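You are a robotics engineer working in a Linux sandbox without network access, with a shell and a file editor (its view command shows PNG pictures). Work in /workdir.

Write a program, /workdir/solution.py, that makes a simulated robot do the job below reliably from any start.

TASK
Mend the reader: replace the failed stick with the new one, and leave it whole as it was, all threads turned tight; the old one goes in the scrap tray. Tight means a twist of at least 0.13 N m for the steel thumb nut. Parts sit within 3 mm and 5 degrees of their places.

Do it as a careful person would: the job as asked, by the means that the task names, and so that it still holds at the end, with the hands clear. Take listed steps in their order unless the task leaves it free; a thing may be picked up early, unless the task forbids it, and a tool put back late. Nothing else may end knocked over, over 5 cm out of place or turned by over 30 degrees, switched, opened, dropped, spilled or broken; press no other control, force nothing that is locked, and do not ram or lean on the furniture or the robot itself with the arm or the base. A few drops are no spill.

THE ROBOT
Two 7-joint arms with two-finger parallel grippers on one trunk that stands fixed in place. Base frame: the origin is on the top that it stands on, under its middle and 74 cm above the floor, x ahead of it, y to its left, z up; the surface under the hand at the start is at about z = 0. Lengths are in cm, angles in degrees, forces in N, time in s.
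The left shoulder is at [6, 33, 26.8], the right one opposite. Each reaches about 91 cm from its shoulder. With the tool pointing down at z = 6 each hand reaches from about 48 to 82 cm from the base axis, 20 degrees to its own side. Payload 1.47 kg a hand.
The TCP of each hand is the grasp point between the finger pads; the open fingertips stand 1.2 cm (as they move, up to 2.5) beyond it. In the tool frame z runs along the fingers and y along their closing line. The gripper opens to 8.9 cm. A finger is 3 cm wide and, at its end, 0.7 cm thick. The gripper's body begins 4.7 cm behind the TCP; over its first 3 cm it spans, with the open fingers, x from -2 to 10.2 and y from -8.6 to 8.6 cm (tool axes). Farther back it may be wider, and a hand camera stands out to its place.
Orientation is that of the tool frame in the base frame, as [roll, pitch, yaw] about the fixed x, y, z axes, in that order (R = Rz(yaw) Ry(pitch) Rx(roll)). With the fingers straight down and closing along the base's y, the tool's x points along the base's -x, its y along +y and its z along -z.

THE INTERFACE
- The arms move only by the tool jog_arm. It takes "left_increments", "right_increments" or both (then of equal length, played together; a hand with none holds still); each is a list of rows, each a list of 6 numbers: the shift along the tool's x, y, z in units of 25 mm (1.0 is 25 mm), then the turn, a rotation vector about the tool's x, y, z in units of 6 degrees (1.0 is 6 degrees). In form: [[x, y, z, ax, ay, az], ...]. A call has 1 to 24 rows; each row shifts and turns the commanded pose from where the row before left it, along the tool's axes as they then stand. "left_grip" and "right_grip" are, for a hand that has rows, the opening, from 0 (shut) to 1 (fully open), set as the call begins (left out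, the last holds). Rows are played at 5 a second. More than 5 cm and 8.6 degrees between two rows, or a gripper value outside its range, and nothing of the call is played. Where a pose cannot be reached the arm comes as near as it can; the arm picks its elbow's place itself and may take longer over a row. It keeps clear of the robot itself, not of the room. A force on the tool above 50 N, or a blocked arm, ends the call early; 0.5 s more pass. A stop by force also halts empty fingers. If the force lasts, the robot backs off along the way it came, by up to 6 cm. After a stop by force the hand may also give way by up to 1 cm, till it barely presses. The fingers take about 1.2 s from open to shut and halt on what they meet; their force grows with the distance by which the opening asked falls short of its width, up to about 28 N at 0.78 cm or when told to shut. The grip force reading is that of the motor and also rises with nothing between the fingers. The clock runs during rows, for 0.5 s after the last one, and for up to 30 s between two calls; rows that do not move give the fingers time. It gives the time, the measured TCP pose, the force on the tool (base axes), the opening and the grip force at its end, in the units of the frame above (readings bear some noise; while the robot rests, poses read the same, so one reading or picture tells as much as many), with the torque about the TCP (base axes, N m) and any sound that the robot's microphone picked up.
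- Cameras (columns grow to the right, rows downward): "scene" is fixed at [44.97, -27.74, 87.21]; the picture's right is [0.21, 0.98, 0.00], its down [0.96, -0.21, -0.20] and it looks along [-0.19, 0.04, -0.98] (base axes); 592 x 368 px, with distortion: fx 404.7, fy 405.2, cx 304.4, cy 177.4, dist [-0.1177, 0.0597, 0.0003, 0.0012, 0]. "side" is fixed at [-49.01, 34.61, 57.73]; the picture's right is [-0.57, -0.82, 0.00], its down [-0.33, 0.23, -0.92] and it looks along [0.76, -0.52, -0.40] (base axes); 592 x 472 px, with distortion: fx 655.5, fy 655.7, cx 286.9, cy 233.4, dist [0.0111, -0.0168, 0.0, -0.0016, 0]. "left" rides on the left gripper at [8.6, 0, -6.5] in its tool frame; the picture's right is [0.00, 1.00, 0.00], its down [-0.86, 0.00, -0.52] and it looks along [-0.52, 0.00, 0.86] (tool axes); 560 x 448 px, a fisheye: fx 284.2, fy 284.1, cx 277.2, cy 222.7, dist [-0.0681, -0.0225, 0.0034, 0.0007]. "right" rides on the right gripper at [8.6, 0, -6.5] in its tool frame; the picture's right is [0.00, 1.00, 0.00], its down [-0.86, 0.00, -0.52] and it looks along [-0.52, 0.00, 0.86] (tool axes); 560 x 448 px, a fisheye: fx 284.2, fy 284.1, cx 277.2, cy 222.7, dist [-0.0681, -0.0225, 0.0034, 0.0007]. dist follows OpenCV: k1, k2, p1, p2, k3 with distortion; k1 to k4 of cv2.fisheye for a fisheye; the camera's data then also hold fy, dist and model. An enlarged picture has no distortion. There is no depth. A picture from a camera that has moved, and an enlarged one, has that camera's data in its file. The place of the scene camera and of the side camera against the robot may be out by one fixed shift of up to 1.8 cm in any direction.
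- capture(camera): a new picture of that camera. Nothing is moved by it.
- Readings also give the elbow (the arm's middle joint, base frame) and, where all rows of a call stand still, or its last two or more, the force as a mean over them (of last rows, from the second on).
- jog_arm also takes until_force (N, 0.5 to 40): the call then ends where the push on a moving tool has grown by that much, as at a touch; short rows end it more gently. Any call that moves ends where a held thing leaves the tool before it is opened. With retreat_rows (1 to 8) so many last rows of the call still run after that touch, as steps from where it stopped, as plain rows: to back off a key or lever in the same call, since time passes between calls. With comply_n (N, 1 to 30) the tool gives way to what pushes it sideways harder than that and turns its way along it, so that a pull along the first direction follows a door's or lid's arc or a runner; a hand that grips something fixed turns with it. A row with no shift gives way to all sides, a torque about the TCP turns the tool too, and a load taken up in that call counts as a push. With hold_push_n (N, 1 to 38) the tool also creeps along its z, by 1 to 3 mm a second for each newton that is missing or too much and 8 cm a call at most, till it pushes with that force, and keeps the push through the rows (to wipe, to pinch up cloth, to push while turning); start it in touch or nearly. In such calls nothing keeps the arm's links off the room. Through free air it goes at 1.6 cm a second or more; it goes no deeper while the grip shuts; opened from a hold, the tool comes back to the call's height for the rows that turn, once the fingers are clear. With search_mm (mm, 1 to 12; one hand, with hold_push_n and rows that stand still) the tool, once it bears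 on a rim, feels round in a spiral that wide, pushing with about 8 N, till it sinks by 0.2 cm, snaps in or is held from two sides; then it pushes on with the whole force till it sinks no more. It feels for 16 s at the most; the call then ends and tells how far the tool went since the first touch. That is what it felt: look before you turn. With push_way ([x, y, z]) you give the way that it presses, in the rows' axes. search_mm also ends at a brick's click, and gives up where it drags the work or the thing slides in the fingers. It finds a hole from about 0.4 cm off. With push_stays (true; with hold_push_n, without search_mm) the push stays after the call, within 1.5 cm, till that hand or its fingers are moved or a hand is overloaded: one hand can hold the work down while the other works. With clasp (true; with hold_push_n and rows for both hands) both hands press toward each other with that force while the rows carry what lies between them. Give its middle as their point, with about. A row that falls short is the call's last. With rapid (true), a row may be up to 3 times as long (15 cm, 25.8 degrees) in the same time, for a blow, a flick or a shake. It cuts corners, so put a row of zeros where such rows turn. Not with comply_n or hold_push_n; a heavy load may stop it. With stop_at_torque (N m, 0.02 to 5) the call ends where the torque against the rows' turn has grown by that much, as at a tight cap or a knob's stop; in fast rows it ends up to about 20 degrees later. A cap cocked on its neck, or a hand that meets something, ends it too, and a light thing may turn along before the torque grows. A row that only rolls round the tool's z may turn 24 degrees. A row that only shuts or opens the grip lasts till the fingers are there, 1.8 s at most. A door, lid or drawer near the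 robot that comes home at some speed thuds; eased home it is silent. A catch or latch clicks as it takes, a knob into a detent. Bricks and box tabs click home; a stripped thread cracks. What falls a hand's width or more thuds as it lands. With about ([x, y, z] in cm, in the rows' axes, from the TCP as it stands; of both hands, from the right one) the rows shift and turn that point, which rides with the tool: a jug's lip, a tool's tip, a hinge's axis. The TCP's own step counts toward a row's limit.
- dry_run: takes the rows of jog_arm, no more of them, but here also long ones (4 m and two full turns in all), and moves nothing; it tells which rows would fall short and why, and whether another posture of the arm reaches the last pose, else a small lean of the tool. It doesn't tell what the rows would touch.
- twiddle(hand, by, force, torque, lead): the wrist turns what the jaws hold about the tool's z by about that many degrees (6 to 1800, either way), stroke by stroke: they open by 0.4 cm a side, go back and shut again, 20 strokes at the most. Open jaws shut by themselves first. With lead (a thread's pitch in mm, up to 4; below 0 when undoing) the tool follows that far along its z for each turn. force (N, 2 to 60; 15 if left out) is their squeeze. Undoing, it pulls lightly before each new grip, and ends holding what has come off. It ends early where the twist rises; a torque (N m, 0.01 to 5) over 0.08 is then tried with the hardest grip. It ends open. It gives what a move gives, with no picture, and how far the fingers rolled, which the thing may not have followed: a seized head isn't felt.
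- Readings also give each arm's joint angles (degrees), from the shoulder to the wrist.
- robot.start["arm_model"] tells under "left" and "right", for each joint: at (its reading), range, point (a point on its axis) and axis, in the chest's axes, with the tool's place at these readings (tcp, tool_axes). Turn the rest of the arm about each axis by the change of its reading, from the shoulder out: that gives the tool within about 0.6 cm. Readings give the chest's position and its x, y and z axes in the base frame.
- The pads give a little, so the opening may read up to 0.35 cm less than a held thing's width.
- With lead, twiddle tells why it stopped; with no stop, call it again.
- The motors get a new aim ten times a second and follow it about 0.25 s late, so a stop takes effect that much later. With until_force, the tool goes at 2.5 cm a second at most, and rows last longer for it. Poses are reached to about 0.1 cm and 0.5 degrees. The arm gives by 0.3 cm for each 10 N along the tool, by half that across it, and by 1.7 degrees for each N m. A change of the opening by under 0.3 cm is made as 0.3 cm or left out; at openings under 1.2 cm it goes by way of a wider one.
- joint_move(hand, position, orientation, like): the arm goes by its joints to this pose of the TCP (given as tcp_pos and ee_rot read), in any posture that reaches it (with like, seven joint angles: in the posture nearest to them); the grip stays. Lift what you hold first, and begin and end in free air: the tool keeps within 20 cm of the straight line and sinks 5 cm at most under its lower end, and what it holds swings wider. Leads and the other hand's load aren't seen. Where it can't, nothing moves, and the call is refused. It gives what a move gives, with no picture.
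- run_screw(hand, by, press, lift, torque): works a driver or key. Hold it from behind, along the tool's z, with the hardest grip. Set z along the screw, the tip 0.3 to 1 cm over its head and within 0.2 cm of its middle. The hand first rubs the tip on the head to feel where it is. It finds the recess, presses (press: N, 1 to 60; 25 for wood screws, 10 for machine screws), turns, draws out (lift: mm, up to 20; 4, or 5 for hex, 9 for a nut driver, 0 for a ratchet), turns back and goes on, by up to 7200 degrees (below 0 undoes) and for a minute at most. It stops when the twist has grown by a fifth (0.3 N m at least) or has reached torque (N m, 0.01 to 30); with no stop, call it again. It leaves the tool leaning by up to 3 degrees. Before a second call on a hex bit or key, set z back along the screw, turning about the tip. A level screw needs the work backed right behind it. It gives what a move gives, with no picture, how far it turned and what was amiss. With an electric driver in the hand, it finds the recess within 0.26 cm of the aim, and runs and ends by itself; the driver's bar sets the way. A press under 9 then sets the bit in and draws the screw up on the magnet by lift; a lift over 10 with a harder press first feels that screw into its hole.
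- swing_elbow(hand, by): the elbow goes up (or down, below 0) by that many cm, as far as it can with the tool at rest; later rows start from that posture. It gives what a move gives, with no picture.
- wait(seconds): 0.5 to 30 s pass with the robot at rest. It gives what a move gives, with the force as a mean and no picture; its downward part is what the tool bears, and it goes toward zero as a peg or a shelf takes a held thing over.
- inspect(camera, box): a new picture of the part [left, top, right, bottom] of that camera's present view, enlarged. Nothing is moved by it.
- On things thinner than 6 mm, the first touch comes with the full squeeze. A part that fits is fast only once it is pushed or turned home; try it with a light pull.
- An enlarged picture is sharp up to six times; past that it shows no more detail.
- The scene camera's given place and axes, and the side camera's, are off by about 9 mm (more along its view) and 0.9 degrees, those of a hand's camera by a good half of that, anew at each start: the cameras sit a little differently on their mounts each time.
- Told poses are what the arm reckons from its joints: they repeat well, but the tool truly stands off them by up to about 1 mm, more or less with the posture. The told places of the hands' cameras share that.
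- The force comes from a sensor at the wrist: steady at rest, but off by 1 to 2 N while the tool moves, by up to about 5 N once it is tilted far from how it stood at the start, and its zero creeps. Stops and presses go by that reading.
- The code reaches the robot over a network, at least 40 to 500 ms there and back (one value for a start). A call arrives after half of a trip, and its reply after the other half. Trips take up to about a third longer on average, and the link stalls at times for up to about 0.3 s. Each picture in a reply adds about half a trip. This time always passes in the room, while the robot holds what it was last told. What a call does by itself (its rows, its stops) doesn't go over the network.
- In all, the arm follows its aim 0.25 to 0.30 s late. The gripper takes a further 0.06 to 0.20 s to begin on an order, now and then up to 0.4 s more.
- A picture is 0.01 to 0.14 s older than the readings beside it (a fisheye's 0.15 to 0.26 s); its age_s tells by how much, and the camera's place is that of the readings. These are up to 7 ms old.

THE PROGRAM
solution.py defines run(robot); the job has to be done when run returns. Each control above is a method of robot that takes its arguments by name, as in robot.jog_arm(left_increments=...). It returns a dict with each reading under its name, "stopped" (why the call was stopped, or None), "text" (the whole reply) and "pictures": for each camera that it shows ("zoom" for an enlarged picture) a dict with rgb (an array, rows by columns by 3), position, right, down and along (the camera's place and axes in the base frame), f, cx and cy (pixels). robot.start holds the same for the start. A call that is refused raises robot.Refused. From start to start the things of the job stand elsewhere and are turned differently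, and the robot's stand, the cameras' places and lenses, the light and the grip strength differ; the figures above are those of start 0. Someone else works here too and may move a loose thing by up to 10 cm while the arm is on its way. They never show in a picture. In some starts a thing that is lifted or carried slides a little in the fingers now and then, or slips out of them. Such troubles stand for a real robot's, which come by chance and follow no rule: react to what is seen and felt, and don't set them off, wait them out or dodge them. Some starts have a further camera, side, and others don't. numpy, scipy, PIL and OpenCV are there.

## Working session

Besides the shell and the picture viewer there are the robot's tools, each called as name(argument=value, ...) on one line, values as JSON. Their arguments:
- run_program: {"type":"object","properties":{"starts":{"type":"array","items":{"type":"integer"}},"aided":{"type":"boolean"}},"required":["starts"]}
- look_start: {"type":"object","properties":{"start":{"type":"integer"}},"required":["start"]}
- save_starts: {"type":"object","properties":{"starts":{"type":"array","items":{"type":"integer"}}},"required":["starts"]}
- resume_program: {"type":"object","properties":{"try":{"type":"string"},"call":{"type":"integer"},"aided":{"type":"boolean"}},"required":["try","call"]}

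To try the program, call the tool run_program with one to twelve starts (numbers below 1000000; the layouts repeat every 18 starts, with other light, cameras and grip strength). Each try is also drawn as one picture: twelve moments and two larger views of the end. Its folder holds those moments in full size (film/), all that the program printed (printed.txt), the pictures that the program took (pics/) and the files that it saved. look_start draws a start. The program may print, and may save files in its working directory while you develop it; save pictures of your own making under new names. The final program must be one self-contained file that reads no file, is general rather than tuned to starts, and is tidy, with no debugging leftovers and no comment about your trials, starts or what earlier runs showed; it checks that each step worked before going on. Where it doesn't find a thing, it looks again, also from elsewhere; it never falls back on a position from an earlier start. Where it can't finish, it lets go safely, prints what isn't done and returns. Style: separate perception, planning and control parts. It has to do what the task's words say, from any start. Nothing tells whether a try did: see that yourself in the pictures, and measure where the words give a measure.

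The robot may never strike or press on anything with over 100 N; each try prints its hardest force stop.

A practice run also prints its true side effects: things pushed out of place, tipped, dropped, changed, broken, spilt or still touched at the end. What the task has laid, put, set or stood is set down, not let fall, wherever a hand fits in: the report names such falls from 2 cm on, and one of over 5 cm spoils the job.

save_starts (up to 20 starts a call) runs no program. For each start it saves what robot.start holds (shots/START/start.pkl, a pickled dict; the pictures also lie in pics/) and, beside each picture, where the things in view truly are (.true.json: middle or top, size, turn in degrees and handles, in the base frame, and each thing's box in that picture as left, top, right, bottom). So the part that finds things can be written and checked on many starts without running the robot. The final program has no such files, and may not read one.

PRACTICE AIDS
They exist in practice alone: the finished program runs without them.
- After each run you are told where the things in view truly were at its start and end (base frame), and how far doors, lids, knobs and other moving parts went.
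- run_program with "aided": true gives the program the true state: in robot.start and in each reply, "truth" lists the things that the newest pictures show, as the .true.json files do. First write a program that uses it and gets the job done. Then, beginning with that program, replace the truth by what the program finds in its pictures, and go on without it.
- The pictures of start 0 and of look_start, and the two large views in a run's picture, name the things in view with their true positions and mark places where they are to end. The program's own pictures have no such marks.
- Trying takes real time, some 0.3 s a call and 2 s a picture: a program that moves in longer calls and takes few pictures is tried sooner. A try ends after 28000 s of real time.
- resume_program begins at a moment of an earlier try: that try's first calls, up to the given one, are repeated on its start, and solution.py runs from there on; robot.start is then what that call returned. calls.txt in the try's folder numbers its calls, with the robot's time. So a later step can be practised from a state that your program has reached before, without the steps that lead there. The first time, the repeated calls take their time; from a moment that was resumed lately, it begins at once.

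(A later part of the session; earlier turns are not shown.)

```bash
cd /workdir && wc -l src/*.py dev/tail.py && cat src/00_head.py src/10_parts.py
```

```text
   176 src/00_head.py
   275 src/10_parts.py
   251 src/20_vision.py
   214 src/25_search.py
   131 src/27_world.py
    98 src/30_arms.py
   251 src/33_planner.py
   156 src/36_grasps.py
   247 src/40_arm.py
   191 src/43_scout.py
   229 src/46_handler.py
   354 src/50_job.py
   170 dev/tail.py
  2743 total
"""Mends the M.2 stick reader: takes it apart, swaps the stick and builds it up again.

Lengths are in cm, angles in degrees, forces in N.  Poses are 4 x 4 matrices in the
robot's base frame.  The file has five parts: geometry, part models, perception,
planning and control; the job itself is at the end.
"""
import collections
import contextlib
import copy
import functools
import itertools

import cv2
import numpy as np
from scipy.spatial.transform import Rotation

HANDS = ("left", "right")


class Failure(Exception):
    """A step did not work."""


class Unreachable(Failure):
    """No hand gets to a pose."""


class Dropped(Failure):
    """A part has left the fingers, or the place where it was put."""


def other_hand(hand):
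    return HANDS[hand == "left"]


# ======================================================================================
# Geometry
# ======================================================================================

def shift(x=0.0, y=0.0, z=0.0):
    pose = np.eye(4)
    pose[:3, 3] = x, y, z
    return pose


def turn(x=0.0, y=0.0, z=0.0):
    """The pose of a rotation vector given in degrees."""
    pose = np.eye(4)
    pose[:3, :3] = Rotation.from_rotvec(np.radians([x, y, z])).as_matrix()
    return pose


def flat(x, y, z, yaw):
    return shift(x, y, z) @ turn(z=yaw)


def nudge(pose, step):
    """The pose moved by [x, y, z, ax, ay, az] along and about its own axes."""
    return pose @ shift(*step[:3]) @ turn(*step[3:])


def inverse(pose):
    back = np.eye(4)
    back[:3, :3] = pose[:3, :3].T
    back[:3, 3] = -pose[:3, :3].T @ pose[:3, 3]
    return back


def between(start, end):
    """The step that nudges one pose into another."""
    change = inverse(start) @ end
    return np.r_[change[:3, 3], np.degrees(Rotation.from_matrix(change[:3, :3]).as_rotvec())]


def apart(first, second):
    """Distance and angle between two poses."""
    step = between(first, second)
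    return np.linalg.norm(step[:3]), np.linalg.norm(step[3:])


def carry(pose, points):
    return np.asarray(points, float) @ pose[:3, :3].T + pose[:3, 3]


def place_of(pose):
    return pose[:3, 3].copy()


def yaw_of(pose):
    return np.degrees(np.arctan2(pose[1, 0], pose[0, 0]))


def lean_of(pose):
    """Angle between the pose's z and the vertical."""
    return np.degrees(np.arccos(np.clip(pose[2, 2], -1, 1)))


def levelled(pose):
    """The pose set upright on the table."""
    return flat(*place_of(pose)[:2], 0, yaw_of(pose))


def raised(pose, height):
    return shift(z=height) @ pose


def wrap(angle):
    return (angle + 180) % 360 - 180


def unit(vectors):
    return vectors / np.maximum(np.linalg.norm(vectors, axis=-1, keepdims=True), 1e-9)


def pointing_down(azimuth, tilt=0.0):
    """A tool with its camera toward the azimuth; tilt > 0 leans the wrist to that side."""
    return turn(z=azimuth) @ turn(y=tilt) @ turn(x=180)


def rectangle(x0, x1, half):
    return np.array([[x0, -half], [x1, -half], [x1, half], [x0, half]], float)


def polygon(x, y, radius, sides=16, phase=0.0):
    angles = np.radians(phase) + np.arange(sides) * 2 * np.pi / sides
    return np.c_[x + radius * np.cos(angles), y + radius * np.sin(angles)]


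class Solid:
    """A convex body, as the half spaces normal . point <= offset."""

    def __init__(self, normals, offsets):
        self.normals, self.offsets = normals, offsets

    @classmethod
    def prism(cls, outline, bottom, top):
        sides = np.roll(outline, -1, 0) - outline
        normals = unit(np.c_[sides[:, 1], -sides[:, 0], np.zeros(len(sides))])
        offsets = (normals[:, :2] * outline).sum(1)
        return cls(np.vstack([normals, [0, 0, 1], [0, 0, -1]]), np.r_[offsets, top, -bottom])

    @classmethod
    def box(cls, x, y, z):
        return cls(np.vstack([np.eye(3), -np.eye(3)]),
                   np.array([x[1], y[1], z[1], -x[0], -y[0], -z[0]], float))

    def moved(self, pose):
        normals = self.normals @ pose[:3, :3].T
        return Solid(normals, self.offsets + normals @ pose[:3, 3])

    def grown(self, margin):
        return Solid(self.normals, self.offsets + margin)

    def distance(self, points):
        """A lower bound of each point's distance; below 0 inside."""
        return (points @ self.normals.T - self.offsets).max(-1)

    def hides(self, points, eye):
        """Whether the body lies between each point and the eye."""
        near = points @ self.normals.T - self.offsets + 0.004
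        far = self.normals @ eye - self.offsets + 0.004
        slope = far - near
        crossing = -near / np.where(np.abs(slope) < 1e-9, 1e-9, slope)
        enters = np.where(slope < 0, crossing, 0).max(1)
        leaves = np.where(slope >= 0, crossing, 1).min(1)
        return np.maximum(enters, 0) < np.minimum(leaves, 1)


class Ball:
    def __init__(self, middle, radius):
        self.middle, self.radius = middle, radius

    def hides(self, points, eye):
        """Whether the ball lies on the line from each point to the eye."""
        toward = self.middle - eye
        return unit(points - eye) @ toward > np.sqrt(max(toward @ toward - self.radius ** 2, 0))
# ======================================================================================
# Part models.  Each part's frame lies under its middle, x along it; the reader's x
# points to the socket.
# ======================================================================================

STUD_X, STUD_TOP, PLATE_TOP = 8.0, 3.9, 1.2
NUTS = ("first nut", "second nut")
SEATS = {"old stick": shift(0.6, 0, 1.4), "new stick": shift(0.6, 0, 1.4), "plug": shift(-4.2, 0, 1.62),
         "heat sink": shift(z=2.2), "hood": shift(z=2.6),
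         "first nut": shift(-STUD_X, 0, 2.9), "second nut": shift(STUD_X, 0, 2.9)}
THREAD_LENGTH = 0.5     # a nut that has run off its thread rests this much above its seat
PLUG_PROUD = 0.16       # a plug that has not snapped in stands this much above its seat
STICK_TRAVEL = 0.57     # a stick lifts out this far behind its seat
NUT_HEIGHT, STICK_HEIGHT, PLUG_HEIGHT, PIN_LENGTH, TRAY_FLOOR = 1.1, 0.8, 1.225, 0.8, 0.4


class Shape:
    """What the cameras can see of a part: edges, round rods, solids and coloured spots.

    face: the height of the face by which it is best known from above.
    repeat: the turn after which it looks the same, 0 for a round part.
    echoes: shifts along x that bring some of its edges onto others.
    telltales: the colours without which it is something else.
    """

    def __init__(self, face, repeat, spacing=0.2, echoes=(), telltales=()):
        self.face, self.repeat, self.spacing, self.echoes, self.telltales = face, repeat, spacing, echoes, telltales
        self.points, self.tangents, self.weights = np.zeros((0, 3)), np.zeros((0, 3)), np.zeros(0)
        self.rods, self.blocks, self.solids, self.spots = [], [], [], {}

    @property
    def radius(self):
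        return np.linalg.norm(self.points[:, :2], axis=1).max()

    def _add(self, points, tangents, weight):
        self.points = np.vstack([self.points, points])
        self.tangents = np.vstack([self.tangents, tangents])
        self.weights = np.r_[self.weights, np.full(len(points), weight)]

    def line(self, start, end, weight=1.0, trim=0.1):
        start, end = np.array(start, float), np.array(end, float)
        length, way = np.linalg.norm(end - start), unit(end - start)
        count = max(2, round((length - 2 * trim) / self.spacing))
        steps = trim + (np.arange(count) + 0.5) / count * (length - 2 * trim)
        self._add(start + steps[:, None] * way, np.tile(way, (count, 1)), weight)

    def loop(self, outline, z, weight=1.0, trim=0.1, sides=None):
        for side in range(len(outline)) if sides is None else sides:
            self.line([*outline[side], z], [*outline[(side + 1) % len(outline)], z], weight, trim)

    def circle(self, x, y, z, radius, weight=1.0):
        ring = polygon(0, 0, 1, max(16, round(2 * np.pi * radius / self.spacing)), 4)
        self._add(np.c_[[x, y] + radius * ring, np.full(len(ring), z)],
                  np.c_[-ring[:, 1], ring[:, 0], np.zeros(len(ring))], weight)

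    def rod(self, x, y, radius, bottom, top, weight=1.0):
        self.rods.append((np.array([x, y]), radius, bottom, top, weight))
        self.block(polygon(x, y, radius - 0.005), bottom, top)

    def block(self, outline, bottom, top):
        self.blocks.append((outline, bottom, top))
        self.solids.append(Solid.prism(outline, bottom, top))

    def slab(self, outline, bottom, top, trim=0.1):
        self.loop(outline, top, trim=trim)
        self.block(outline, bottom, top)

    def add_spots(self, colour, spots):
        self.spots[colour] = np.vstack([self.spots.get(colour, np.zeros((0, 3))), spots])

    def paint(self, colour, xs, ys, z):
        self.add_spots(colour, list(itertools.product(xs, ys, [z])))

    def paint_round(self, colour, radius, z):
        self.add_spots(colour, np.c_[polygon(0, 0, radius + 0.02, 8), np.full(8, z)])

    def corners(self):
        return np.vstack([np.c_[outline, np.full(len(outline), z)]
                          for outline, bottom, top in self.blocks for z in (bottom, top)])

    def edges_for(self, eye):
        """All edge points with their tangents and weights; a rod's sides depend on the eye."""
        points, tangents, weights = [self.points], [self.tangents], [self.weights]
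        for middle, radius, bottom, top, weight in self.rods:
            toward = eye[:2] - middle
            if weight and np.linalg.norm(toward) > 4 * radius:
                heights = np.linspace(bottom + 0.1, top - 0.1, 8)
                for side in (-1, 1):
                    angle = np.arctan2(toward[1], toward[0]) + side * np.arccos(radius / np.linalg.norm(toward))
                    foot = middle + radius * np.array([np.cos(angle), np.sin(angle)])
                    points.append(np.c_[np.tile(foot, (8, 1)), heights])
                    tangents.append(np.tile([0.0, 0.0, 1.0], (8, 1)))
                    weights.append(np.full(8, weight))
        return np.vstack(points), np.vstack(tangents), np.concatenate(weights)

    def add(self, other, pose):
        """Takes in another shape that stands upright at this pose."""
        rotation, (x, y, z) = pose[:2, :2].T, place_of(pose)
        self.points = np.vstack([self.points, carry(pose, other.points)])
        self.tangents = np.vstack([self.tangents, other.tangents @ pose[:3, :3].T])
        self.weights = np.r_[self.weights, other.weights]
        self.rods += [(middle @ rotation + [x, y], radius, bottom + z, top + z, weight)
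                      for middle, radius, bottom, top, weight in other.rods]
        for outline, bottom, top in other.blocks:
            self.block(outline @ rotation + [x, y], bottom + z, top + z)
        for colour, spots in other.spots.items():
            self.add_spots(colour, carry(pose, spots))
        if other.radius > self.radius / 2 and other.face + z > self.face:
            self.face, self.repeat = other.face + z, min(self.repeat, other.repeat)


def base_shape():
    shape = Shape(PLATE_TOP, 360)
    shape.slab(rectangle(-9.4, 9.4, 3.3), 0, PLATE_TOP - 0.01)
    shape.loop(rectangle(-3.4, 6.6, 2.4), PLATE_TOP)
    shape.slab(rectangle(4.0, 4.8, 1.3), PLATE_TOP, 1.92)
    shape.paint("blue", np.linspace(-2.5, 6, 6), (-1.9, 1.9), PLATE_TOP)
    shape.paint("grey", np.linspace(-8.5, 8.5, 6), (-2.85, 2.85), PLATE_TOP)
    for x in (-STUD_X, STUD_X):
        shape.slab(polygon(x, 0, 0.6, 6, 30), PLATE_TOP, 2.2, trim=0.05)
        shape.rod(x, 0, 0.25, 2.2, STUD_TOP - 0.15)
        shape.block(polygon(x, 0, 0.17), STUD_TOP - 0.15, STUD_TOP)
    return shape


def sink_shape():
    shape = Shape(0.4, 180)
    shape.slab(rectangle(-9, 9, 2.2), 0, 0.4, trim=0.25)
    shape.loop(rectangle(-9, 9, 2.2), 0, 0.3, trim=0.25)
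    shape.loop(rectangle(-3.1, 3.1, 2.15), 1.7, 0.5, sides=(0, 2))
    shape.block(rectangle(-3.1, 3.1, 2.15), 0.4, 1.7)
    for side in (-1, 1):
        shape.circle(side * STUD_X, 0, 0.4, 0.295)
        shape.circle(side * 4.2, 0, 0.4, 0.85)
    shape.paint("grey", (-7, -6, 6, 7), (-1.5, 1.5), 0.4)
    return shape


def hood_shape():
    shape = Shape(2.4, 180)
    shape.slab(rectangle(-5.55, 5.55, 2.4), 0, 2.4, trim=0.2)
    shape.loop(rectangle(-2, 2, 2), 2.4)
    shape.slab(rectangle(-9, 9, 1.4), 0, 0.3, trim=0.2)
    shape.loop(rectangle(-9, 9, 1.4), 0, 0.3, trim=0.2)
    for side in (-1, 1):
        shape.circle(side * STUD_X, 0, 0.3, 0.295)
    shape.paint("blue", (-4.8, -3.8, -2.8, 2.8, 3.8, 4.8), (-1.6, 0, 1.6), 2.4)
    shape.paint("dark", (-1.3, 0, 1.3), (-1.3, 0, 1.3), 2.4)
    return shape


def nut_shape():
    shape = Shape(NUT_HEIGHT, 0, spacing=0.1)
    shape.circle(0, 0, NUT_HEIGHT, 1.02, 0.5)
    shape.circle(0, 0, NUT_HEIGHT, 0.28)
    shape.block(polygon(0, 0, 1.0), 0, NUT_HEIGHT)
    shape.paint("grey", (-0.5, 0.5), (-0.5, 0.5), NUT_HEIGHT)
    return shape


def plug_shape():
    shape = Shape(PLUG_HEIGHT, 0, spacing=0.1)
    for z, radius, weight in ((PLUG_HEIGHT, 0.68, 0.5), (1.135, 0.74, 0.5), (0, 0.74, 0.5), (-PIN_LENGTH, 0.14, 0.3)):
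        shape.circle(0, 0, z, radius, weight)
    shape.block(polygon(0, 0, 0.67), 1.135, PLUG_HEIGHT - 0.01)
    shape.rod(0, 0, 0.74, 0, 1.13)
    shape.rod(0, 0, 0.25, -0.55, 0, 0.5)
    shape.block(polygon(0, 0, 0.13), -PIN_LENGTH, -0.55)
    shape.paint("yellow", (-0.3, 0, 0.3), (-0.3, 0, 0.3), PLUG_HEIGHT)
    return shape


def fallen_nut_shape():
    shape = Shape(NUT_HEIGHT, 0, spacing=0.1)
    shape.rod(0, 0, 1.06, 0.08, NUT_HEIGHT - 0.08)
    shape.block(polygon(0, 0, 0.95), 0, NUT_HEIGHT)
    for z, paint in ((0, -0.04), (NUT_HEIGHT, NUT_HEIGHT)):
        shape.circle(0, 0, z, 1.02, 0.5)
        shape.circle(0, 0, z, 0.28)
        shape.paint("grey", (-0.5, 0.5), (-0.5, 0.5), paint)
    return shape


def fallen_plug_shape():
    shape = plug_shape()
    for radius, z in ((0.75, 0.3), (0.75, 0.9), (0.25, -0.5)):
        shape.paint_round("yellow", radius, z)
    return shape


def stick_shape(label):
    shape = Shape(STICK_HEIGHT, 360, spacing=0.15, echoes=(-0.8, -0.4, 0.4, 0.8), telltales=(label, "copper"))
    shape.slab(rectangle(-3.37, 3.4, 1.1), 0, STICK_HEIGHT - 0.01)
    shape.loop(rectangle(-3.0, 3.0, 0.95), STICK_HEIGHT - 0.01)
    shape.loop(rectangle(-4.38, -3.37, 1.1), 0.22, sides=(0, 2, 3))
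    shape.block(rectangle(-4.38, -3.37, 1.1), 0.1, 0.22)
    shape.block(rectangle(3.4, 3.82, 0.95), 0.1, 0.22)
    shape.paint(label, (-2.75, 2.75), (-0.6, 0, 0.6), STICK_HEIGHT)
    shape.paint("copper", (-3.2, 3.2), (-0.6, 0, 0.6), STICK_HEIGHT)
    shape.paint("green", (-4.2, -3.9), (-0.7, 0, 0.7), 0.22)
    return shape


def tray_shape():
    shape = Shape(2.2, 180, spacing=0.3)
    shape.loop(rectangle(-6.5, 6.5, 3.75), 2.2, trim=1.0)
    shape.block(rectangle(-6.3, 6.3, 3.55), 0, TRAY_FLOOR)
    for side in (-1, 1):
        shape.block(rectangle(-6.4, 6.4, 0.15) + [0, side * 3.5], 0, 2.1)
        shape.block(rectangle(-0.15, 0.15, 3.6) + [side * 6.25, 0], 0, 2.1)
    shape.paint("red", np.linspace(-5.5, 5.5, 6), (-2.8, 2.8), 2.2)
    shape.paint("red", (-5.5, 5.5), (-1, 1), 2.2)
    return shape


SHAPES = {"reader": base_shape(), "heat sink": sink_shape(), "hood": hood_shape(), "plug": plug_shape(),
          "first nut": nut_shape(), "second nut": nut_shape(), "tray": tray_shape(),
          "old stick": stick_shape("red"), "new stick": stick_shape("green")}


def on_its_side(radius, height):
    """The two ways in which a round part lies with its y level and its underside toward x."""
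    return [shift(z=radius) @ turn(y=-90) @ turn(z=spin) @ shift(z=-height / 2) for spin in (0, 180)]


UPRIGHT = np.eye(4)
LYING = {"plug": on_its_side(0.75, PLUG_HEIGHT), **dict.fromkeys(NUTS, on_its_side(1.06, NUT_HEIGHT))}
FALLEN_SHAPES = {**SHAPES, "plug": fallen_plug_shape(), **dict.fromkeys(NUTS, fallen_nut_shape())}


def rests_of(name):
    """The ways in which a part may come to rest after a fall."""
    return [UPRIGHT] + LYING.get(name, [])[:1] + [shift(z=PLUG_HEIGHT) @ turn(x=180)] * (name == "plug")


def finger_reach(opening):
    """How far the fingertips stand beyond the TCP."""
    return np.sqrt(5.5 ** 2 - (opening / 2 - 0.9) ** 2) - 3.0


def hand_boxes(opening):
    """The hand as boxes (x, y, z) in the tool frame: four for the fingers, then the rest."""
    tip, half = finger_reach(opening), opening / 2
    knuckle = 5.3 + 0.38 * opening
    boxes = []
    for side in (-1, 1):
        boxes.append(((-1.6, 1.6), sorted((side * half, side * (half + 0.75))), (tip - 4.7, tip)))
        boxes.append(((-0.9, 0.9), sorted((side * half, side * (half + 1.6))), (tip - 4.7, tip - 1.15)))
    return boxes + [((-1.8, 1.8), (-half - 2.2, half + 2.2), (-5.0, tip - 3.8)),
                    ((-1.8, 1.8), (-knuckle, knuckle), (-8.5, -4.0)),
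                    ((-2.9, 2.9), (-5.2, 5.2), (-8.5, -4.7)),
                    ((-3.8, 3.8), (-5.3, 5.3), (-18.5, -8.5)),
                    ((-5.7, -3.4), (-2.2, 2.2), (-12.7, -8.5)),
                    ((3.8, 8.0), (-0.6, 0.6), (-14.0, -8.5)),
                    ((7.4, 11.2), (-1.8, 1.8), (-10.5, -6.8)),
                    ((-3.9, 3.9), (-3.9, 3.9), (-29.5, -18.5))]


def hand_solids(tool, opening):
    return [Solid.box(*box).moved(tool) for box in hand_boxes(opening)]


def box_edges(box, spacing):
    """Points along a box's edges."""
    axes = [np.linspace(low, high, int((high - low) / spacing) + 2) for low, high in box]
    grid = np.array(list(itertools.product(*axes)))
    return grid[sum(np.isin(grid[:, k], box[k]) * 1 for k in range(3)) >= 2]


def finger_points(opening):
    return np.vstack([box_edges(box, 0.35) for box in hand_boxes(opening)[:4]])


def hand_points(opening):
    return np.vstack([box_edges(box, 1.2) for box in hand_boxes(opening)])
```

```bash
cd /workdir && cat src/20_vision.py src/25_search.py
```

```text
# ======================================================================================
# Perception
# ======================================================================================

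def camera_pose(picture):
    pose = np.eye(4)
    axes = np.column_stack([picture["right"], picture["down"], picture["along"]])
    pose[:3, :3] = Rotation.from_matrix(axes).as_matrix()
    pose[:3, 3] = picture["position"]
    return pose


class View:
    """A picture, the camera that took it and the bodies that may stand in its way."""

    def __init__(self, picture, pose, screens=(), tool=None):
        self.lens = {key: value for key, value in picture.items() if key != "rgb"}
        self.rgb = np.ascontiguousarray(picture["rgb"])
        self.pose, self.screens, self.tool = pose, list(screens), tool
        self.size = np.array(self.rgb.shape[1::-1])
        self.smooth = cv2.GaussianBlur(self.rgb.astype(np.float32), (0, 0), 1.0)

    @property
    def eye(self):
        return self.pose[:3, 3]

    def project(self, points):
        return project(self.lens, self.pose, points)

    def scale(self, point):
        """Pixels for each cm at this point."""
        return self.lens["f"] / np.linalg.norm(point - self.eye)

    def sees(self, points, solids=(), border=3):
        pixels = self.project(points)
        seen = ((pixels > border) & (pixels < self.size - 1 - border)).all(1)
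        seen &= unit(points - self.eye) @ self.pose[:3, 2] > 0.45
        for solid in itertools.chain(solids, self.screens):
            seen[seen] = ~solid.hides(points[seen], self.eye)
        return seen

    def colours(self, pixels):
        """The smoothed colours at an array of pixels of shape (rows, columns, 2)."""
        return cv2.remap(self.smooth, pixels.astype(np.float32), None, cv2.INTER_LINEAR,
                         borderMode=cv2.BORDER_REPLICATE)


def project(lens, pose, points):
    local = (points - pose[:3, 3]) @ pose[:3, :3]
    xy = local[..., :2] / np.maximum(local[..., 2:], 1e-3)
    model, k = lens.get("model"), lens.get("dist")
    if model == "fisheye":
        radius = np.maximum(np.linalg.norm(xy, axis=-1, keepdims=True), 1e-9)
        angle = np.arctan(radius)
        xy = xy / radius * angle * np.polyval([k[3], k[2], k[1], k[0], 1], angle ** 2)
    elif k is not None:
        x, y = xy[..., 0], xy[..., 1]
        square = np.minimum(x * x + y * y, 4.0)
        gain = np.polyval([k[4], k[1], k[0], 1], square)
        xy = np.stack([x * gain + 2 * k[2] * x * y + k[3] * (square + 2 * x * x),
                       y * gain + k[2] * (square + 2 * y * y) + 2 * k[3] * x * y], -1)
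    return xy * [lens["f"], lens.get("fy", lens["f"])] + [lens["cx"], lens["cy"]]


class Camera:
    """Takes whole or enlarged pictures with one of the robot's cameras.

    doubt: how far its told place may be off along its view, as long as it is not calibrated.
    """

    def __init__(self, robot, name, doubt):
        picture = robot.start["pictures"][name]
        self.robot, self.name, self.doubt = robot, name, doubt
        self.first = View(picture, camera_pose(picture))

    def view(self, pose, screens, points=None, tool=None):
        """A view from this pose, enlarged to the points if there are any."""
        if points is None:
            return View(self.robot.capture(camera=self.name)["pictures"][self.name], pose, screens, tool)
        size = self.first.size
        pixels = np.clip(project(self.first.lens, pose, points), 0, size)
        low, high = pixels.min(0), pixels.max(0)
        half = np.minimum(max((high - low)[0] / 2, (high - low)[1] / 1.6, 45) * np.array([1, 0.8]), size / 2 - 1)
        middle = np.clip((low + high) / 2, half, size - half)
        box = [int(value) for value in (*(middle - half), *(middle + half))]
        return View(self.robot.inspect(camera=self.name, box=box)["pictures"]["zoom"], pose, screens, tool)


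class Outline:
    """The edge points of a shape that one view shows, and the picture's contrast across them."""

    PITCH = 0.5     # pixels between the samples across an edge

    def __init__(self, view, shape, pose, reach, others=()):
        points, tangents, weights = shape.edges_for(carry(inverse(pose), view.eye))
        world = carry(pose, points)
        solids = [solid.moved(pose) for solid in shape.solids] + list(others)
        seen = view.sees(world, solids)
        self.view, self.points, self.weights = view, points[seen], weights[seen]
        self.lengthwise = tangents[seen, 0] ** 2
        self.share = weights[seen].sum() / weights.sum()
        self.pixels = view.project(world[seen])
        along = unit(view.project(world[seen] + 0.01 * tangents[seen] @ pose[:3, :3].T) - self.pixels)
        self.normals = np.c_[-along[:, 1], along[:, 0]]
        self.half = int(np.ceil((reach + 3) / self.PITCH))
        self.offsets = np.arange(-self.half, self.half + 1) * self.PITCH
        self.contrast = np.zeros((len(self.points), len(self.offsets)), np.float32)
        if len(self.points):
            across = self.pixels[:, None] + self.offsets[None, :, None] * self.normals[:, None]
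            colours = np.mean([view.colours(across + step * along[:, None]) for step in (-2, 0, 2)], 0)
            slope = np.gradient(colours, self.PITCH, axis=1)
            self.contrast = np.linalg.norm(slope, axis=2) / np.sqrt(3)

    def offsets_at(self, pose, camera=None):
        """How far each point lies across its edge, in pixels, for another pose or camera."""
        camera = self.view.pose if camera is None else camera
        pixels = project(self.view.lens, camera, carry(pose, self.points))
        return ((pixels - self.pixels) * self.normals).sum(1)

    def rates(self, pose):
        """The change of those offsets with each of the pose's six steps."""
        here = self.offsets_at(pose)
        return np.column_stack([(self.offsets_at(nudge(pose, 0.01 * axis)) - here) / 0.01
                                for axis in np.eye(6)])

    def ridges(self, width):
        """Near 1 on an edge of the picture, falling off within that many pixels."""
        strength = self.contrast / (self.contrast + 3.0) * self.peaks()
        span = int(2 * width / self.PITCH) + 1
        spread = np.zeros_like(strength)
        padded = np.pad(strength, ((0, 0), (span, span)))
        for k in range(-span, span + 1):
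            fade = np.exp(-0.5 * (k * self.PITCH / width) ** 2)
            spread = np.maximum(spread, fade * padded[:, span + k:span + k + strength.shape[1]])
        return spread

    def peaks(self):
        c = self.contrast
        found = np.zeros(c.shape, bool)
        found[:, 1:-1] = (c[:, 1:-1] >= c[:, :-2]) & (c[:, 1:-1] > c[:, 2:]) & (c[:, 1:-1] > 1.2)
        return found

    def nearest_edges(self, offsets, width):
        """For each point the offset of the likeliest edge near it, and that edge's strength."""
        c, rows = self.contrast, np.arange(len(self.contrast))
        merit = np.sqrt(c) * self.peaks() * np.exp(-0.5 * ((self.offsets - offsets[:, None]) / width) ** 2)
        best = np.clip(merit.argmax(1), 1, c.shape[1] - 2)
        before, peak, after = c[rows, best - 1], c[rows, best], c[rows, best + 1]
        fine = 0.5 * (before - after) / np.minimum(before - 2 * peak + after, -1e-6)
        strength = np.where(merit[rows, best] > 0.02, peak / (peak + 3.0), 0)
        return self.offsets[best] + np.clip(fine, -1, 1) * self.PITCH, strength


class Fit:
    """A shape's pose, the share of its edges that was in view and the share of those found."""

    def __init__(self, pose, seen=0.0, found=0.0):
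        self.pose, self.seen, self.found = pose, seen, found


def outlines_near(views, shape, pose, reach, others=()):
    """The outlines in those views that show enough of the shape, for poses up to so many cm off."""
    outlines = [Outline(view, shape, pose, 5 + 1.3 * reach * view.scale(place_of(pose)), others) for view in views]
    return [outline for outline in outlines if len(outline.points) >= 8]


def edge_scores(outlines, pose, steps, coarseness):
    """How many points each step from the pose puts on edges, blurred by that share of the steps' spread."""
    scores = np.zeros(len(steps))
    for outline in outlines:
        offsets = outline.rates(pose).astype(np.float32) @ steps.T.astype(np.float32)
        ridges = outline.ridges(max(coarseness * offsets.std(), 1.0)) * outline.weights[:, None]
        index = np.rint(offsets / outline.PITCH).astype(np.int32) + outline.half
        scores += np.take_along_axis(ridges, np.clip(index, 0, 2 * outline.half), 1).sum(0)
    return scores


def best_on_grid(outlines, pose, spans):
    """The pose within the spans of its six steps that puts the most points on edges."""
    count = 17 if np.count_nonzero(spans) <= 3 else 11
    steps = np.array(list(itertools.product(*[np.linspace(-span, span, count) if span else [0.0] for span in spans])))
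    return nudge(pose, steps[edge_scores(outlines, pose, steps, 1.6 / (count - 1)).argmax()])


def robust_weights(misses, strength, width):
    return strength / (1 + (misses / (0.5 * width)) ** 2) ** 2


def fit_shape(views, shape, guess, spans, slack=(0, 0, 0, 0, 0, 0), others=()):
    """Finds a shape near a guess.

    spans: how far to search along the guess's six steps (four of them at most).
    slack: how far the remaining steps are likely to be off.
    """
    pose, spans = guess, np.array(spans, float)
    for lengths in (spans, spans / 3, spans / 9, 0 * spans):
        reach = np.hypot(np.linalg.norm(lengths[:3]), np.radians(max(lengths[3:])) * shape.radius)
        outlines = outlines_near(views, shape, pose, reach, others)
        if not outlines:
            return Fit(guess)
        if lengths.any():
            pose = best_on_grid(outlines, pose, lengths)
    prior = 1 / np.maximum(np.maximum(spans, slack), 1e-5) ** 2
    for width in (3.0, 2.5, 2.0, 1.5, 1.5, 1.2):
        normal, pull = np.diag(prior), -prior * between(guess, pose)
        for outline in outlines:
            offsets, rates = outline.offsets_at(pose), outline.rates(pose)
            edges, strength = outline.nearest_edges(offsets, width)
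            weights = 0.3 * outline.weights * robust_weights(edges - offsets, strength, width)
            normal = normal + rates.T @ (rates * weights[:, None])
            pull = pull + rates.T @ (weights * (edges - offsets))
        pose = nudge(pose, np.linalg.solve(normal, pull))
    found, total = np.full(2, 0.5), np.ones(2)    # lengthwise edges and the others, as each may match alone
    for outline in outlines:
        offsets = outline.offsets_at(pose)
        tolerance = max(1.2, 0.045 * outline.view.scale(place_of(pose)))
        edges, strength = outline.nearest_edges(offsets, tolerance)
        weights = outline.weights * np.array([outline.lengthwise, 1 - outline.lengthwise])
        found += weights @ ((np.abs(edges - offsets) < tolerance) & (strength > 0.35))
        total += weights.sum(1)
    return Fit(pose, max(outline.share for outline in outlines), np.sqrt(np.prod(found / total)))


def fit_mount(views, shape, poses, mount):
    """A hand camera's pose on its tool, from views of one shape at rest.

    poses: the shape's pose as each view alone gives it with the mount as it stands.
    """
    matches = []
    for view, pose in zip(views, poses):
        outline = Outline(view, shape, pose, 4)
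        edges, strength = outline.nearest_edges(np.zeros(len(outline.points)), 1.5)
        matches.append((outline, edges, outline.weights * robust_weights(edges, strength, 1.5)))
    start = flat(*np.mean([place_of(pose)[:2] for pose in poses], 0), 0, yaw_of(poses[0]))

    def unpack(x):
        return nudge(mount, x[:6]), nudge(start, [x[6], x[7], 0, *x[8:]])

    def misses(x):
        camera, pose = unpack(x)
        return np.concatenate([np.sqrt(weights) * (outline.offsets_at(pose, outline.view.tool @ camera) - edges)
                               for outline, edges, weights in matches])

    x = np.zeros(11)
    for _ in range(5):
        here = misses(x)
        rates = np.column_stack([(misses(x + 0.01 * axis) - here) / 0.01 for axis in np.eye(11)])
        x = x - np.linalg.solve(rates.T @ rates + np.eye(11), rates.T @ here + x)
    return (*unpack(x), np.sqrt(np.mean(misses(x) ** 2)))


def ramp(values, low, high):
    return np.clip((values - low) / (high - low), 0, 1)


def likeness(colours, name):
    """How well an array of RGB values, rows by columns by 3, has the named colour."""
    hue, saturation, value = cv2.split(cv2.cvtColor(colours.astype(np.float32) / 255, cv2.COLOR_RGB2HSV))
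    if name == "dark":
        return ramp(value, 0.5, 0.35) * ramp(saturation * value, 0.2, 0.12)
    if name == "grey":
        return ramp(saturation, 0.35, 0.2) * ramp(value, 0.1, 0.2)
    middle, spread, least = {"blue": (220, 18, 0.42), "red": (358, 14, 0.3), "copper": (24, 12, 0.26),
                             "green": (140, 28, 0.22), "yellow": (48, 12, 0.3)}[name]
    return ramp(np.abs(wrap(hue - middle)), spread + 8, spread) * ramp(saturation, least - 0.08, least + 0.08)


def colour_match(view, shape, pose, others=()):
    """How well the shape's spots that are in view have their colours, from 0 to 1."""
    solids = [solid.moved(pose) for solid in shape.solids] + list(others)
    scores = {}
    for colour, spots in shape.spots.items():
        points = carry(pose, spots + [0, 0, 0.02])
        points = points[view.sees(points, solids)]
        if len(points):
            scores[colour] = likeness(view.colours(view.project(points)[None]), colour)[0]
    limits = [0.35 + np.mean(scores.get(colour, 0)) for colour in shape.telltales]
    return min([np.concatenate(list(scores.values())).mean() if scores else 0.4] + limits)


class Grid:
    """A lattice of places on a level plane; rows run along y and columns along x."""

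    def __init__(self, low, high, step):
        self.low, self.step = np.array(low[:2], float), step
        self.xs, self.ys = (np.arange(low[k], high[k], step) for k in (0, 1))
        self.shape = len(self.ys), len(self.xs)

    def points(self, z=0.0):
        x, y = np.meshgrid(self.xs, self.ys)
        return np.dstack([x, y, np.full(x.shape, z)])

    def cells(self, points):
        return (points[..., :2] - self.low) / self.step

    def read(self, values, points):
        cells = np.rint(self.cells(points)).astype(int)
        return values[np.clip(cells[..., 1], 0, self.shape[0] - 1), np.clip(cells[..., 0], 0, self.shape[1] - 1)]

    def fill(self, values, points, value):
        """Sets the cells under the points' convex hull."""
        hull = cv2.convexHull(np.rint(16 * self.cells(points)).astype(np.int32))
        cv2.fillConvexPoly(values, hull, float(value), shift=4)

    def disc(self, radius):
        size = 2 * int(round(radius / self.step)) + 1
        return cv2.getStructuringElement(cv2.MORPH_ELLIPSE, (size, size))

    def grown(self, values, radius):
        return cv2.dilate(values.astype(np.float32), self.disc(radius))

    def closed(self, mask, radius):
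        return cv2.morphologyEx(mask.astype(np.uint8), cv2.MORPH_CLOSE, self.disc(radius),
                                borderType=cv2.BORDER_REPLICATE) > 0

    def picture(self, view, z):
        """The view's colours on the plane at this height, and where the view shows that plane."""
        points = self.points(z)
        seen = view.sees(points.reshape(-1, 3)).reshape(self.shape)
        return view.colours(view.project(points)), seen


Sighting = collections.namedtuple("Sighting", "rating pose")


def best_of(sightings):
    return max(sightings, key=lambda sighting: sighting.rating)


def imprint(view, shape, pose, face):
    """A shape as the view casts it on the plane at height face: its edges (place, angle) and spots (colour, place)."""
    def cast(points):
        return (view.eye + (points - view.eye) * (face - view.eye[2]) / (points[:, 2:] - view.eye[2]))[:, :2]

    def shown(points):
        hidden = [solid.hides(points, carry(inverse(pose), view.eye)) for solid in shape.solids]
        return (np.abs(carry(pose, points)[:, 2] - face) < 0.7) & ~np.any(hidden, 0)

    points, tangents, _ = shape.edges_for(carry(inverse(pose), view.eye))
    chosen = np.flatnonzero(shown(points))
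    chosen = chosen[np.linspace(0, len(chosen) - 1, min(len(chosen), 70)).astype(int)]
    places = cast(carry(pose, points[chosen]))
    along = cast(carry(pose, points[chosen] + 0.01 * tangents[chosen])) - places
    spots = [(colour, place) for colour, spots in shape.spots.items()
             for place in cast(carry(pose, spots[shown(spots + [0, 0, 0.02])]))]
    return list(zip(places, np.arctan2(along[:, 0], -along[:, 1]))), spots


def search(view, shape, middle, reach, rest=UPRIGHT):
    """The three likeliest sightings of a shape within reach, which rests like this but for its place and yaw."""
    step = 0.1 if shape.radius < 2 else 0.2 if shape.radius < 6 else 0.3
    margin, middle = int((shape.radius + 2) / step), np.array(middle[:2])
    grid = Grid(middle - reach - margin * step, middle + reach + margin * step, step)
    face = carry(rest, [(0, 0, 0), (0, 0, shape.face)])[:, 2].max()
    colours, seen = grid.picture(view, face)
    dx, dy = (cv2.Sobel(colours, cv2.CV_32F, *order, scale=1 / 8) for order in ((1, 0), (0, 1)))
    energy = (dx * dx + dy * dy).mean(2) + 1e-6
    gain = seen / energy * np.sqrt(energy) / (np.sqrt(energy) + 4)
    doubled = [cv2.GaussianBlur((gain * part.mean(2)).astype(np.float32), (0, 0), 0.8)
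               for part in (dx * dx - dy * dy, 2 * dx * dy)]
    tints = {name: (likeness(colours, name) * seen).astype(np.float32) for name in shape.spots}
    rows, columns = grid.shape[0] - 2 * margin, grid.shape[1] - 2 * margin

    def window(values, place):
        column, row = np.clip(np.rint((place - middle) / step).astype(int), -margin, margin) + margin
        return values[row:row + rows, column:column + columns]

    best, best_yaw = np.full((rows, columns), -9.0), np.zeros((rows, columns))
    repeat = max(shape.repeat, 1) if abs(rest[2, 2]) > 0.5 else 360
    for yaw in np.arange(0, repeat, 4 if shape.radius > 6 else 8 if shape.radius > 2 else 15):
        edges, spots = imprint(view, shape, flat(*middle, 0, yaw) @ rest, face)
        score = np.zeros((rows, columns), np.float32)
        for place, angle in edges:
            score += window(doubled[0], place) * np.float32(np.cos(2 * angle) / len(edges))
            score += window(doubled[1], place) * np.float32(np.sin(2 * angle) / len(edges))
        for name, place in spots:
            score += window(tints[name], place) * np.float32(0.6 / len(spots))
        best_yaw[score > best] = yaw
        best = np.maximum(best, score)
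    sightings = []
    for _ in range(3):
        row, column = np.unravel_index(best.argmax(), best.shape)
        pose = flat(grid.xs[column + margin], grid.ys[row + margin], 0, best_yaw[row, column])
        sightings.append(Sighting(best[row, column], pose @ rest))
        cv2.circle(best, (int(column), int(row)), int(2 / step), -9.0, -1)
    return sightings


def search_fallen(view, name, middle, reach, height_at):
    """The likeliest poses of a part that lies anyhow, on the table or on other things."""
    shape, poses = FALLEN_SHAPES[name], []
    for rest in rests_of(name):
        sightings = [sighting for level in (0, 1.2, 2.2, 3.2, 5)
                     for sighting in search(view, shape, middle, reach, raised(rest, level))
                     if level < height_at(place_of(sighting.pose)) + 0.7]
        rays = []
        for rating, pose in sorted(sightings, key=lambda sighting: -sighting.rating):
            ray = unit(carry(pose, (0, 0, shape.face)) - view.eye)
            if rating > 0.3 and len(rays) < 4 and all(np.linalg.norm(ray - other) > 0.04 for other in rays):
                rays.append(ray)
                poses.append(pose)
    return poses


def rated(view, shape, guess, spans, slack, others):
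    """Fits a shape near a guess; gives its rating, from 0 to 1, and its pose."""
    fit = fit_shape([view], shape, guess, spans, slack, others)
    colour = colour_match(view, shape, fit.pose, others)
    return Sighting(fit.found * ramp(colour, 0.1, 0.7) * min(1, fit.seen / 0.08), fit.pose)


def best_fit(view, shape, guess, spans, slack, others):
    """The same, tried also where the shape's echoes may have led the fit astray."""
    slack, fine = np.maximum(spans, slack), np.minimum(spans, (0.15, 0.1, 0.15, 1.5, 1.5, 1))
    first = rated(view, shape, guess, spans, slack, others)
    return best_of([first] + [rated(view, shape, first.pose @ shift(x), fine, slack, others) for x in shape.echoes])


def identify(view, shape, guess, others=(), slack=(0, 0, 0, 0, 0, 0)):
    """Fits a shape at a rough pose, and the other way round if that is clearly better."""
    spans = (0.8, 0.8, 0, 0, 0, 5 if shape.repeat else 0)
    sighting = best_fit(view, shape, guess, spans, slack, others)
    if shape.repeat == 360:
        reverse = guess @ shift(shape.points[:, 0].min() + shape.points[:, 0].max()) @ turn(z=180)
        reverse = best_fit(view, shape, reverse, spans, slack, others)
        if reverse.rating > 1.1 * sighting.rating:
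            return reverse
    return sighting


def fit_fallen(views, shape, guess, others, random):
    """Fits a shape in all six steps, by drawing poses about the best so far; rates it by the worst view."""
    fits = []
    for _ in range(3):
        pose, ray = guess, np.r_[unit(place_of(guess) - views[0].eye) @ guess[:3, :3], 0, 0, 0]
        spread = np.diag(np.square([0.25 + 0.06 * shape.radius, 0.3, 0.3, 10, 10, 6])) + np.outer(ray, ray)
        for _ in range(10):
            steps = random.multivariate_normal(np.zeros(6), spread, 4000)
            reach = 2 * np.hypot(steps[:, :3].std(0).max(), np.radians(steps[:, 3:].std(0).max()) * shape.radius)
            scores = edge_scores(outlines_near(views, shape, pose, reach), pose, steps, 0.25)
            elite = steps[np.argsort(-scores)[:60]]
            pose, spread = nudge(pose, elite.mean(0)), 1.3 * np.cov(elite.T)
        pose = fit_shape(views, shape, pose, np.zeros(6), (0.2, 0.2, 0.2, 3, 3, 3)).pose
        slack = (0.05, 0.05, 0.05, 0.5, 0.5, 0.5)
        fits.append(Sighting(min(rated(view, shape, pose, np.zeros(6), slack, others).rating for view in views), pose))
    return best_of(fits)


def near(name, first, second, distance, angle):
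    """Whether two poses of a part are alike, but for turns that don't show."""
    change = inverse(first) @ second
    repeat = SHAPES[name].repeat
    spin = abs(wrap(yaw_of(change) * 360 / repeat)) * repeat / 360 if repeat else 0
    return np.linalg.norm(place_of(change)) < distance and max(lean_of(change), spin) < angle


def around(pose, x, y, top):
    """The corners of a box that stands about a pose."""
    return carry(pose, list(itertools.product((-x, x), (-y, y), (0, top))))


def frame_of(shape, pose, margin):
    """Points that frame a shape with a margin."""
    corners = carry(pose, shape.corners())
    return np.vstack([corners + [x, y, 0] for x, y in polygon(0, 0, margin, 8)])
```

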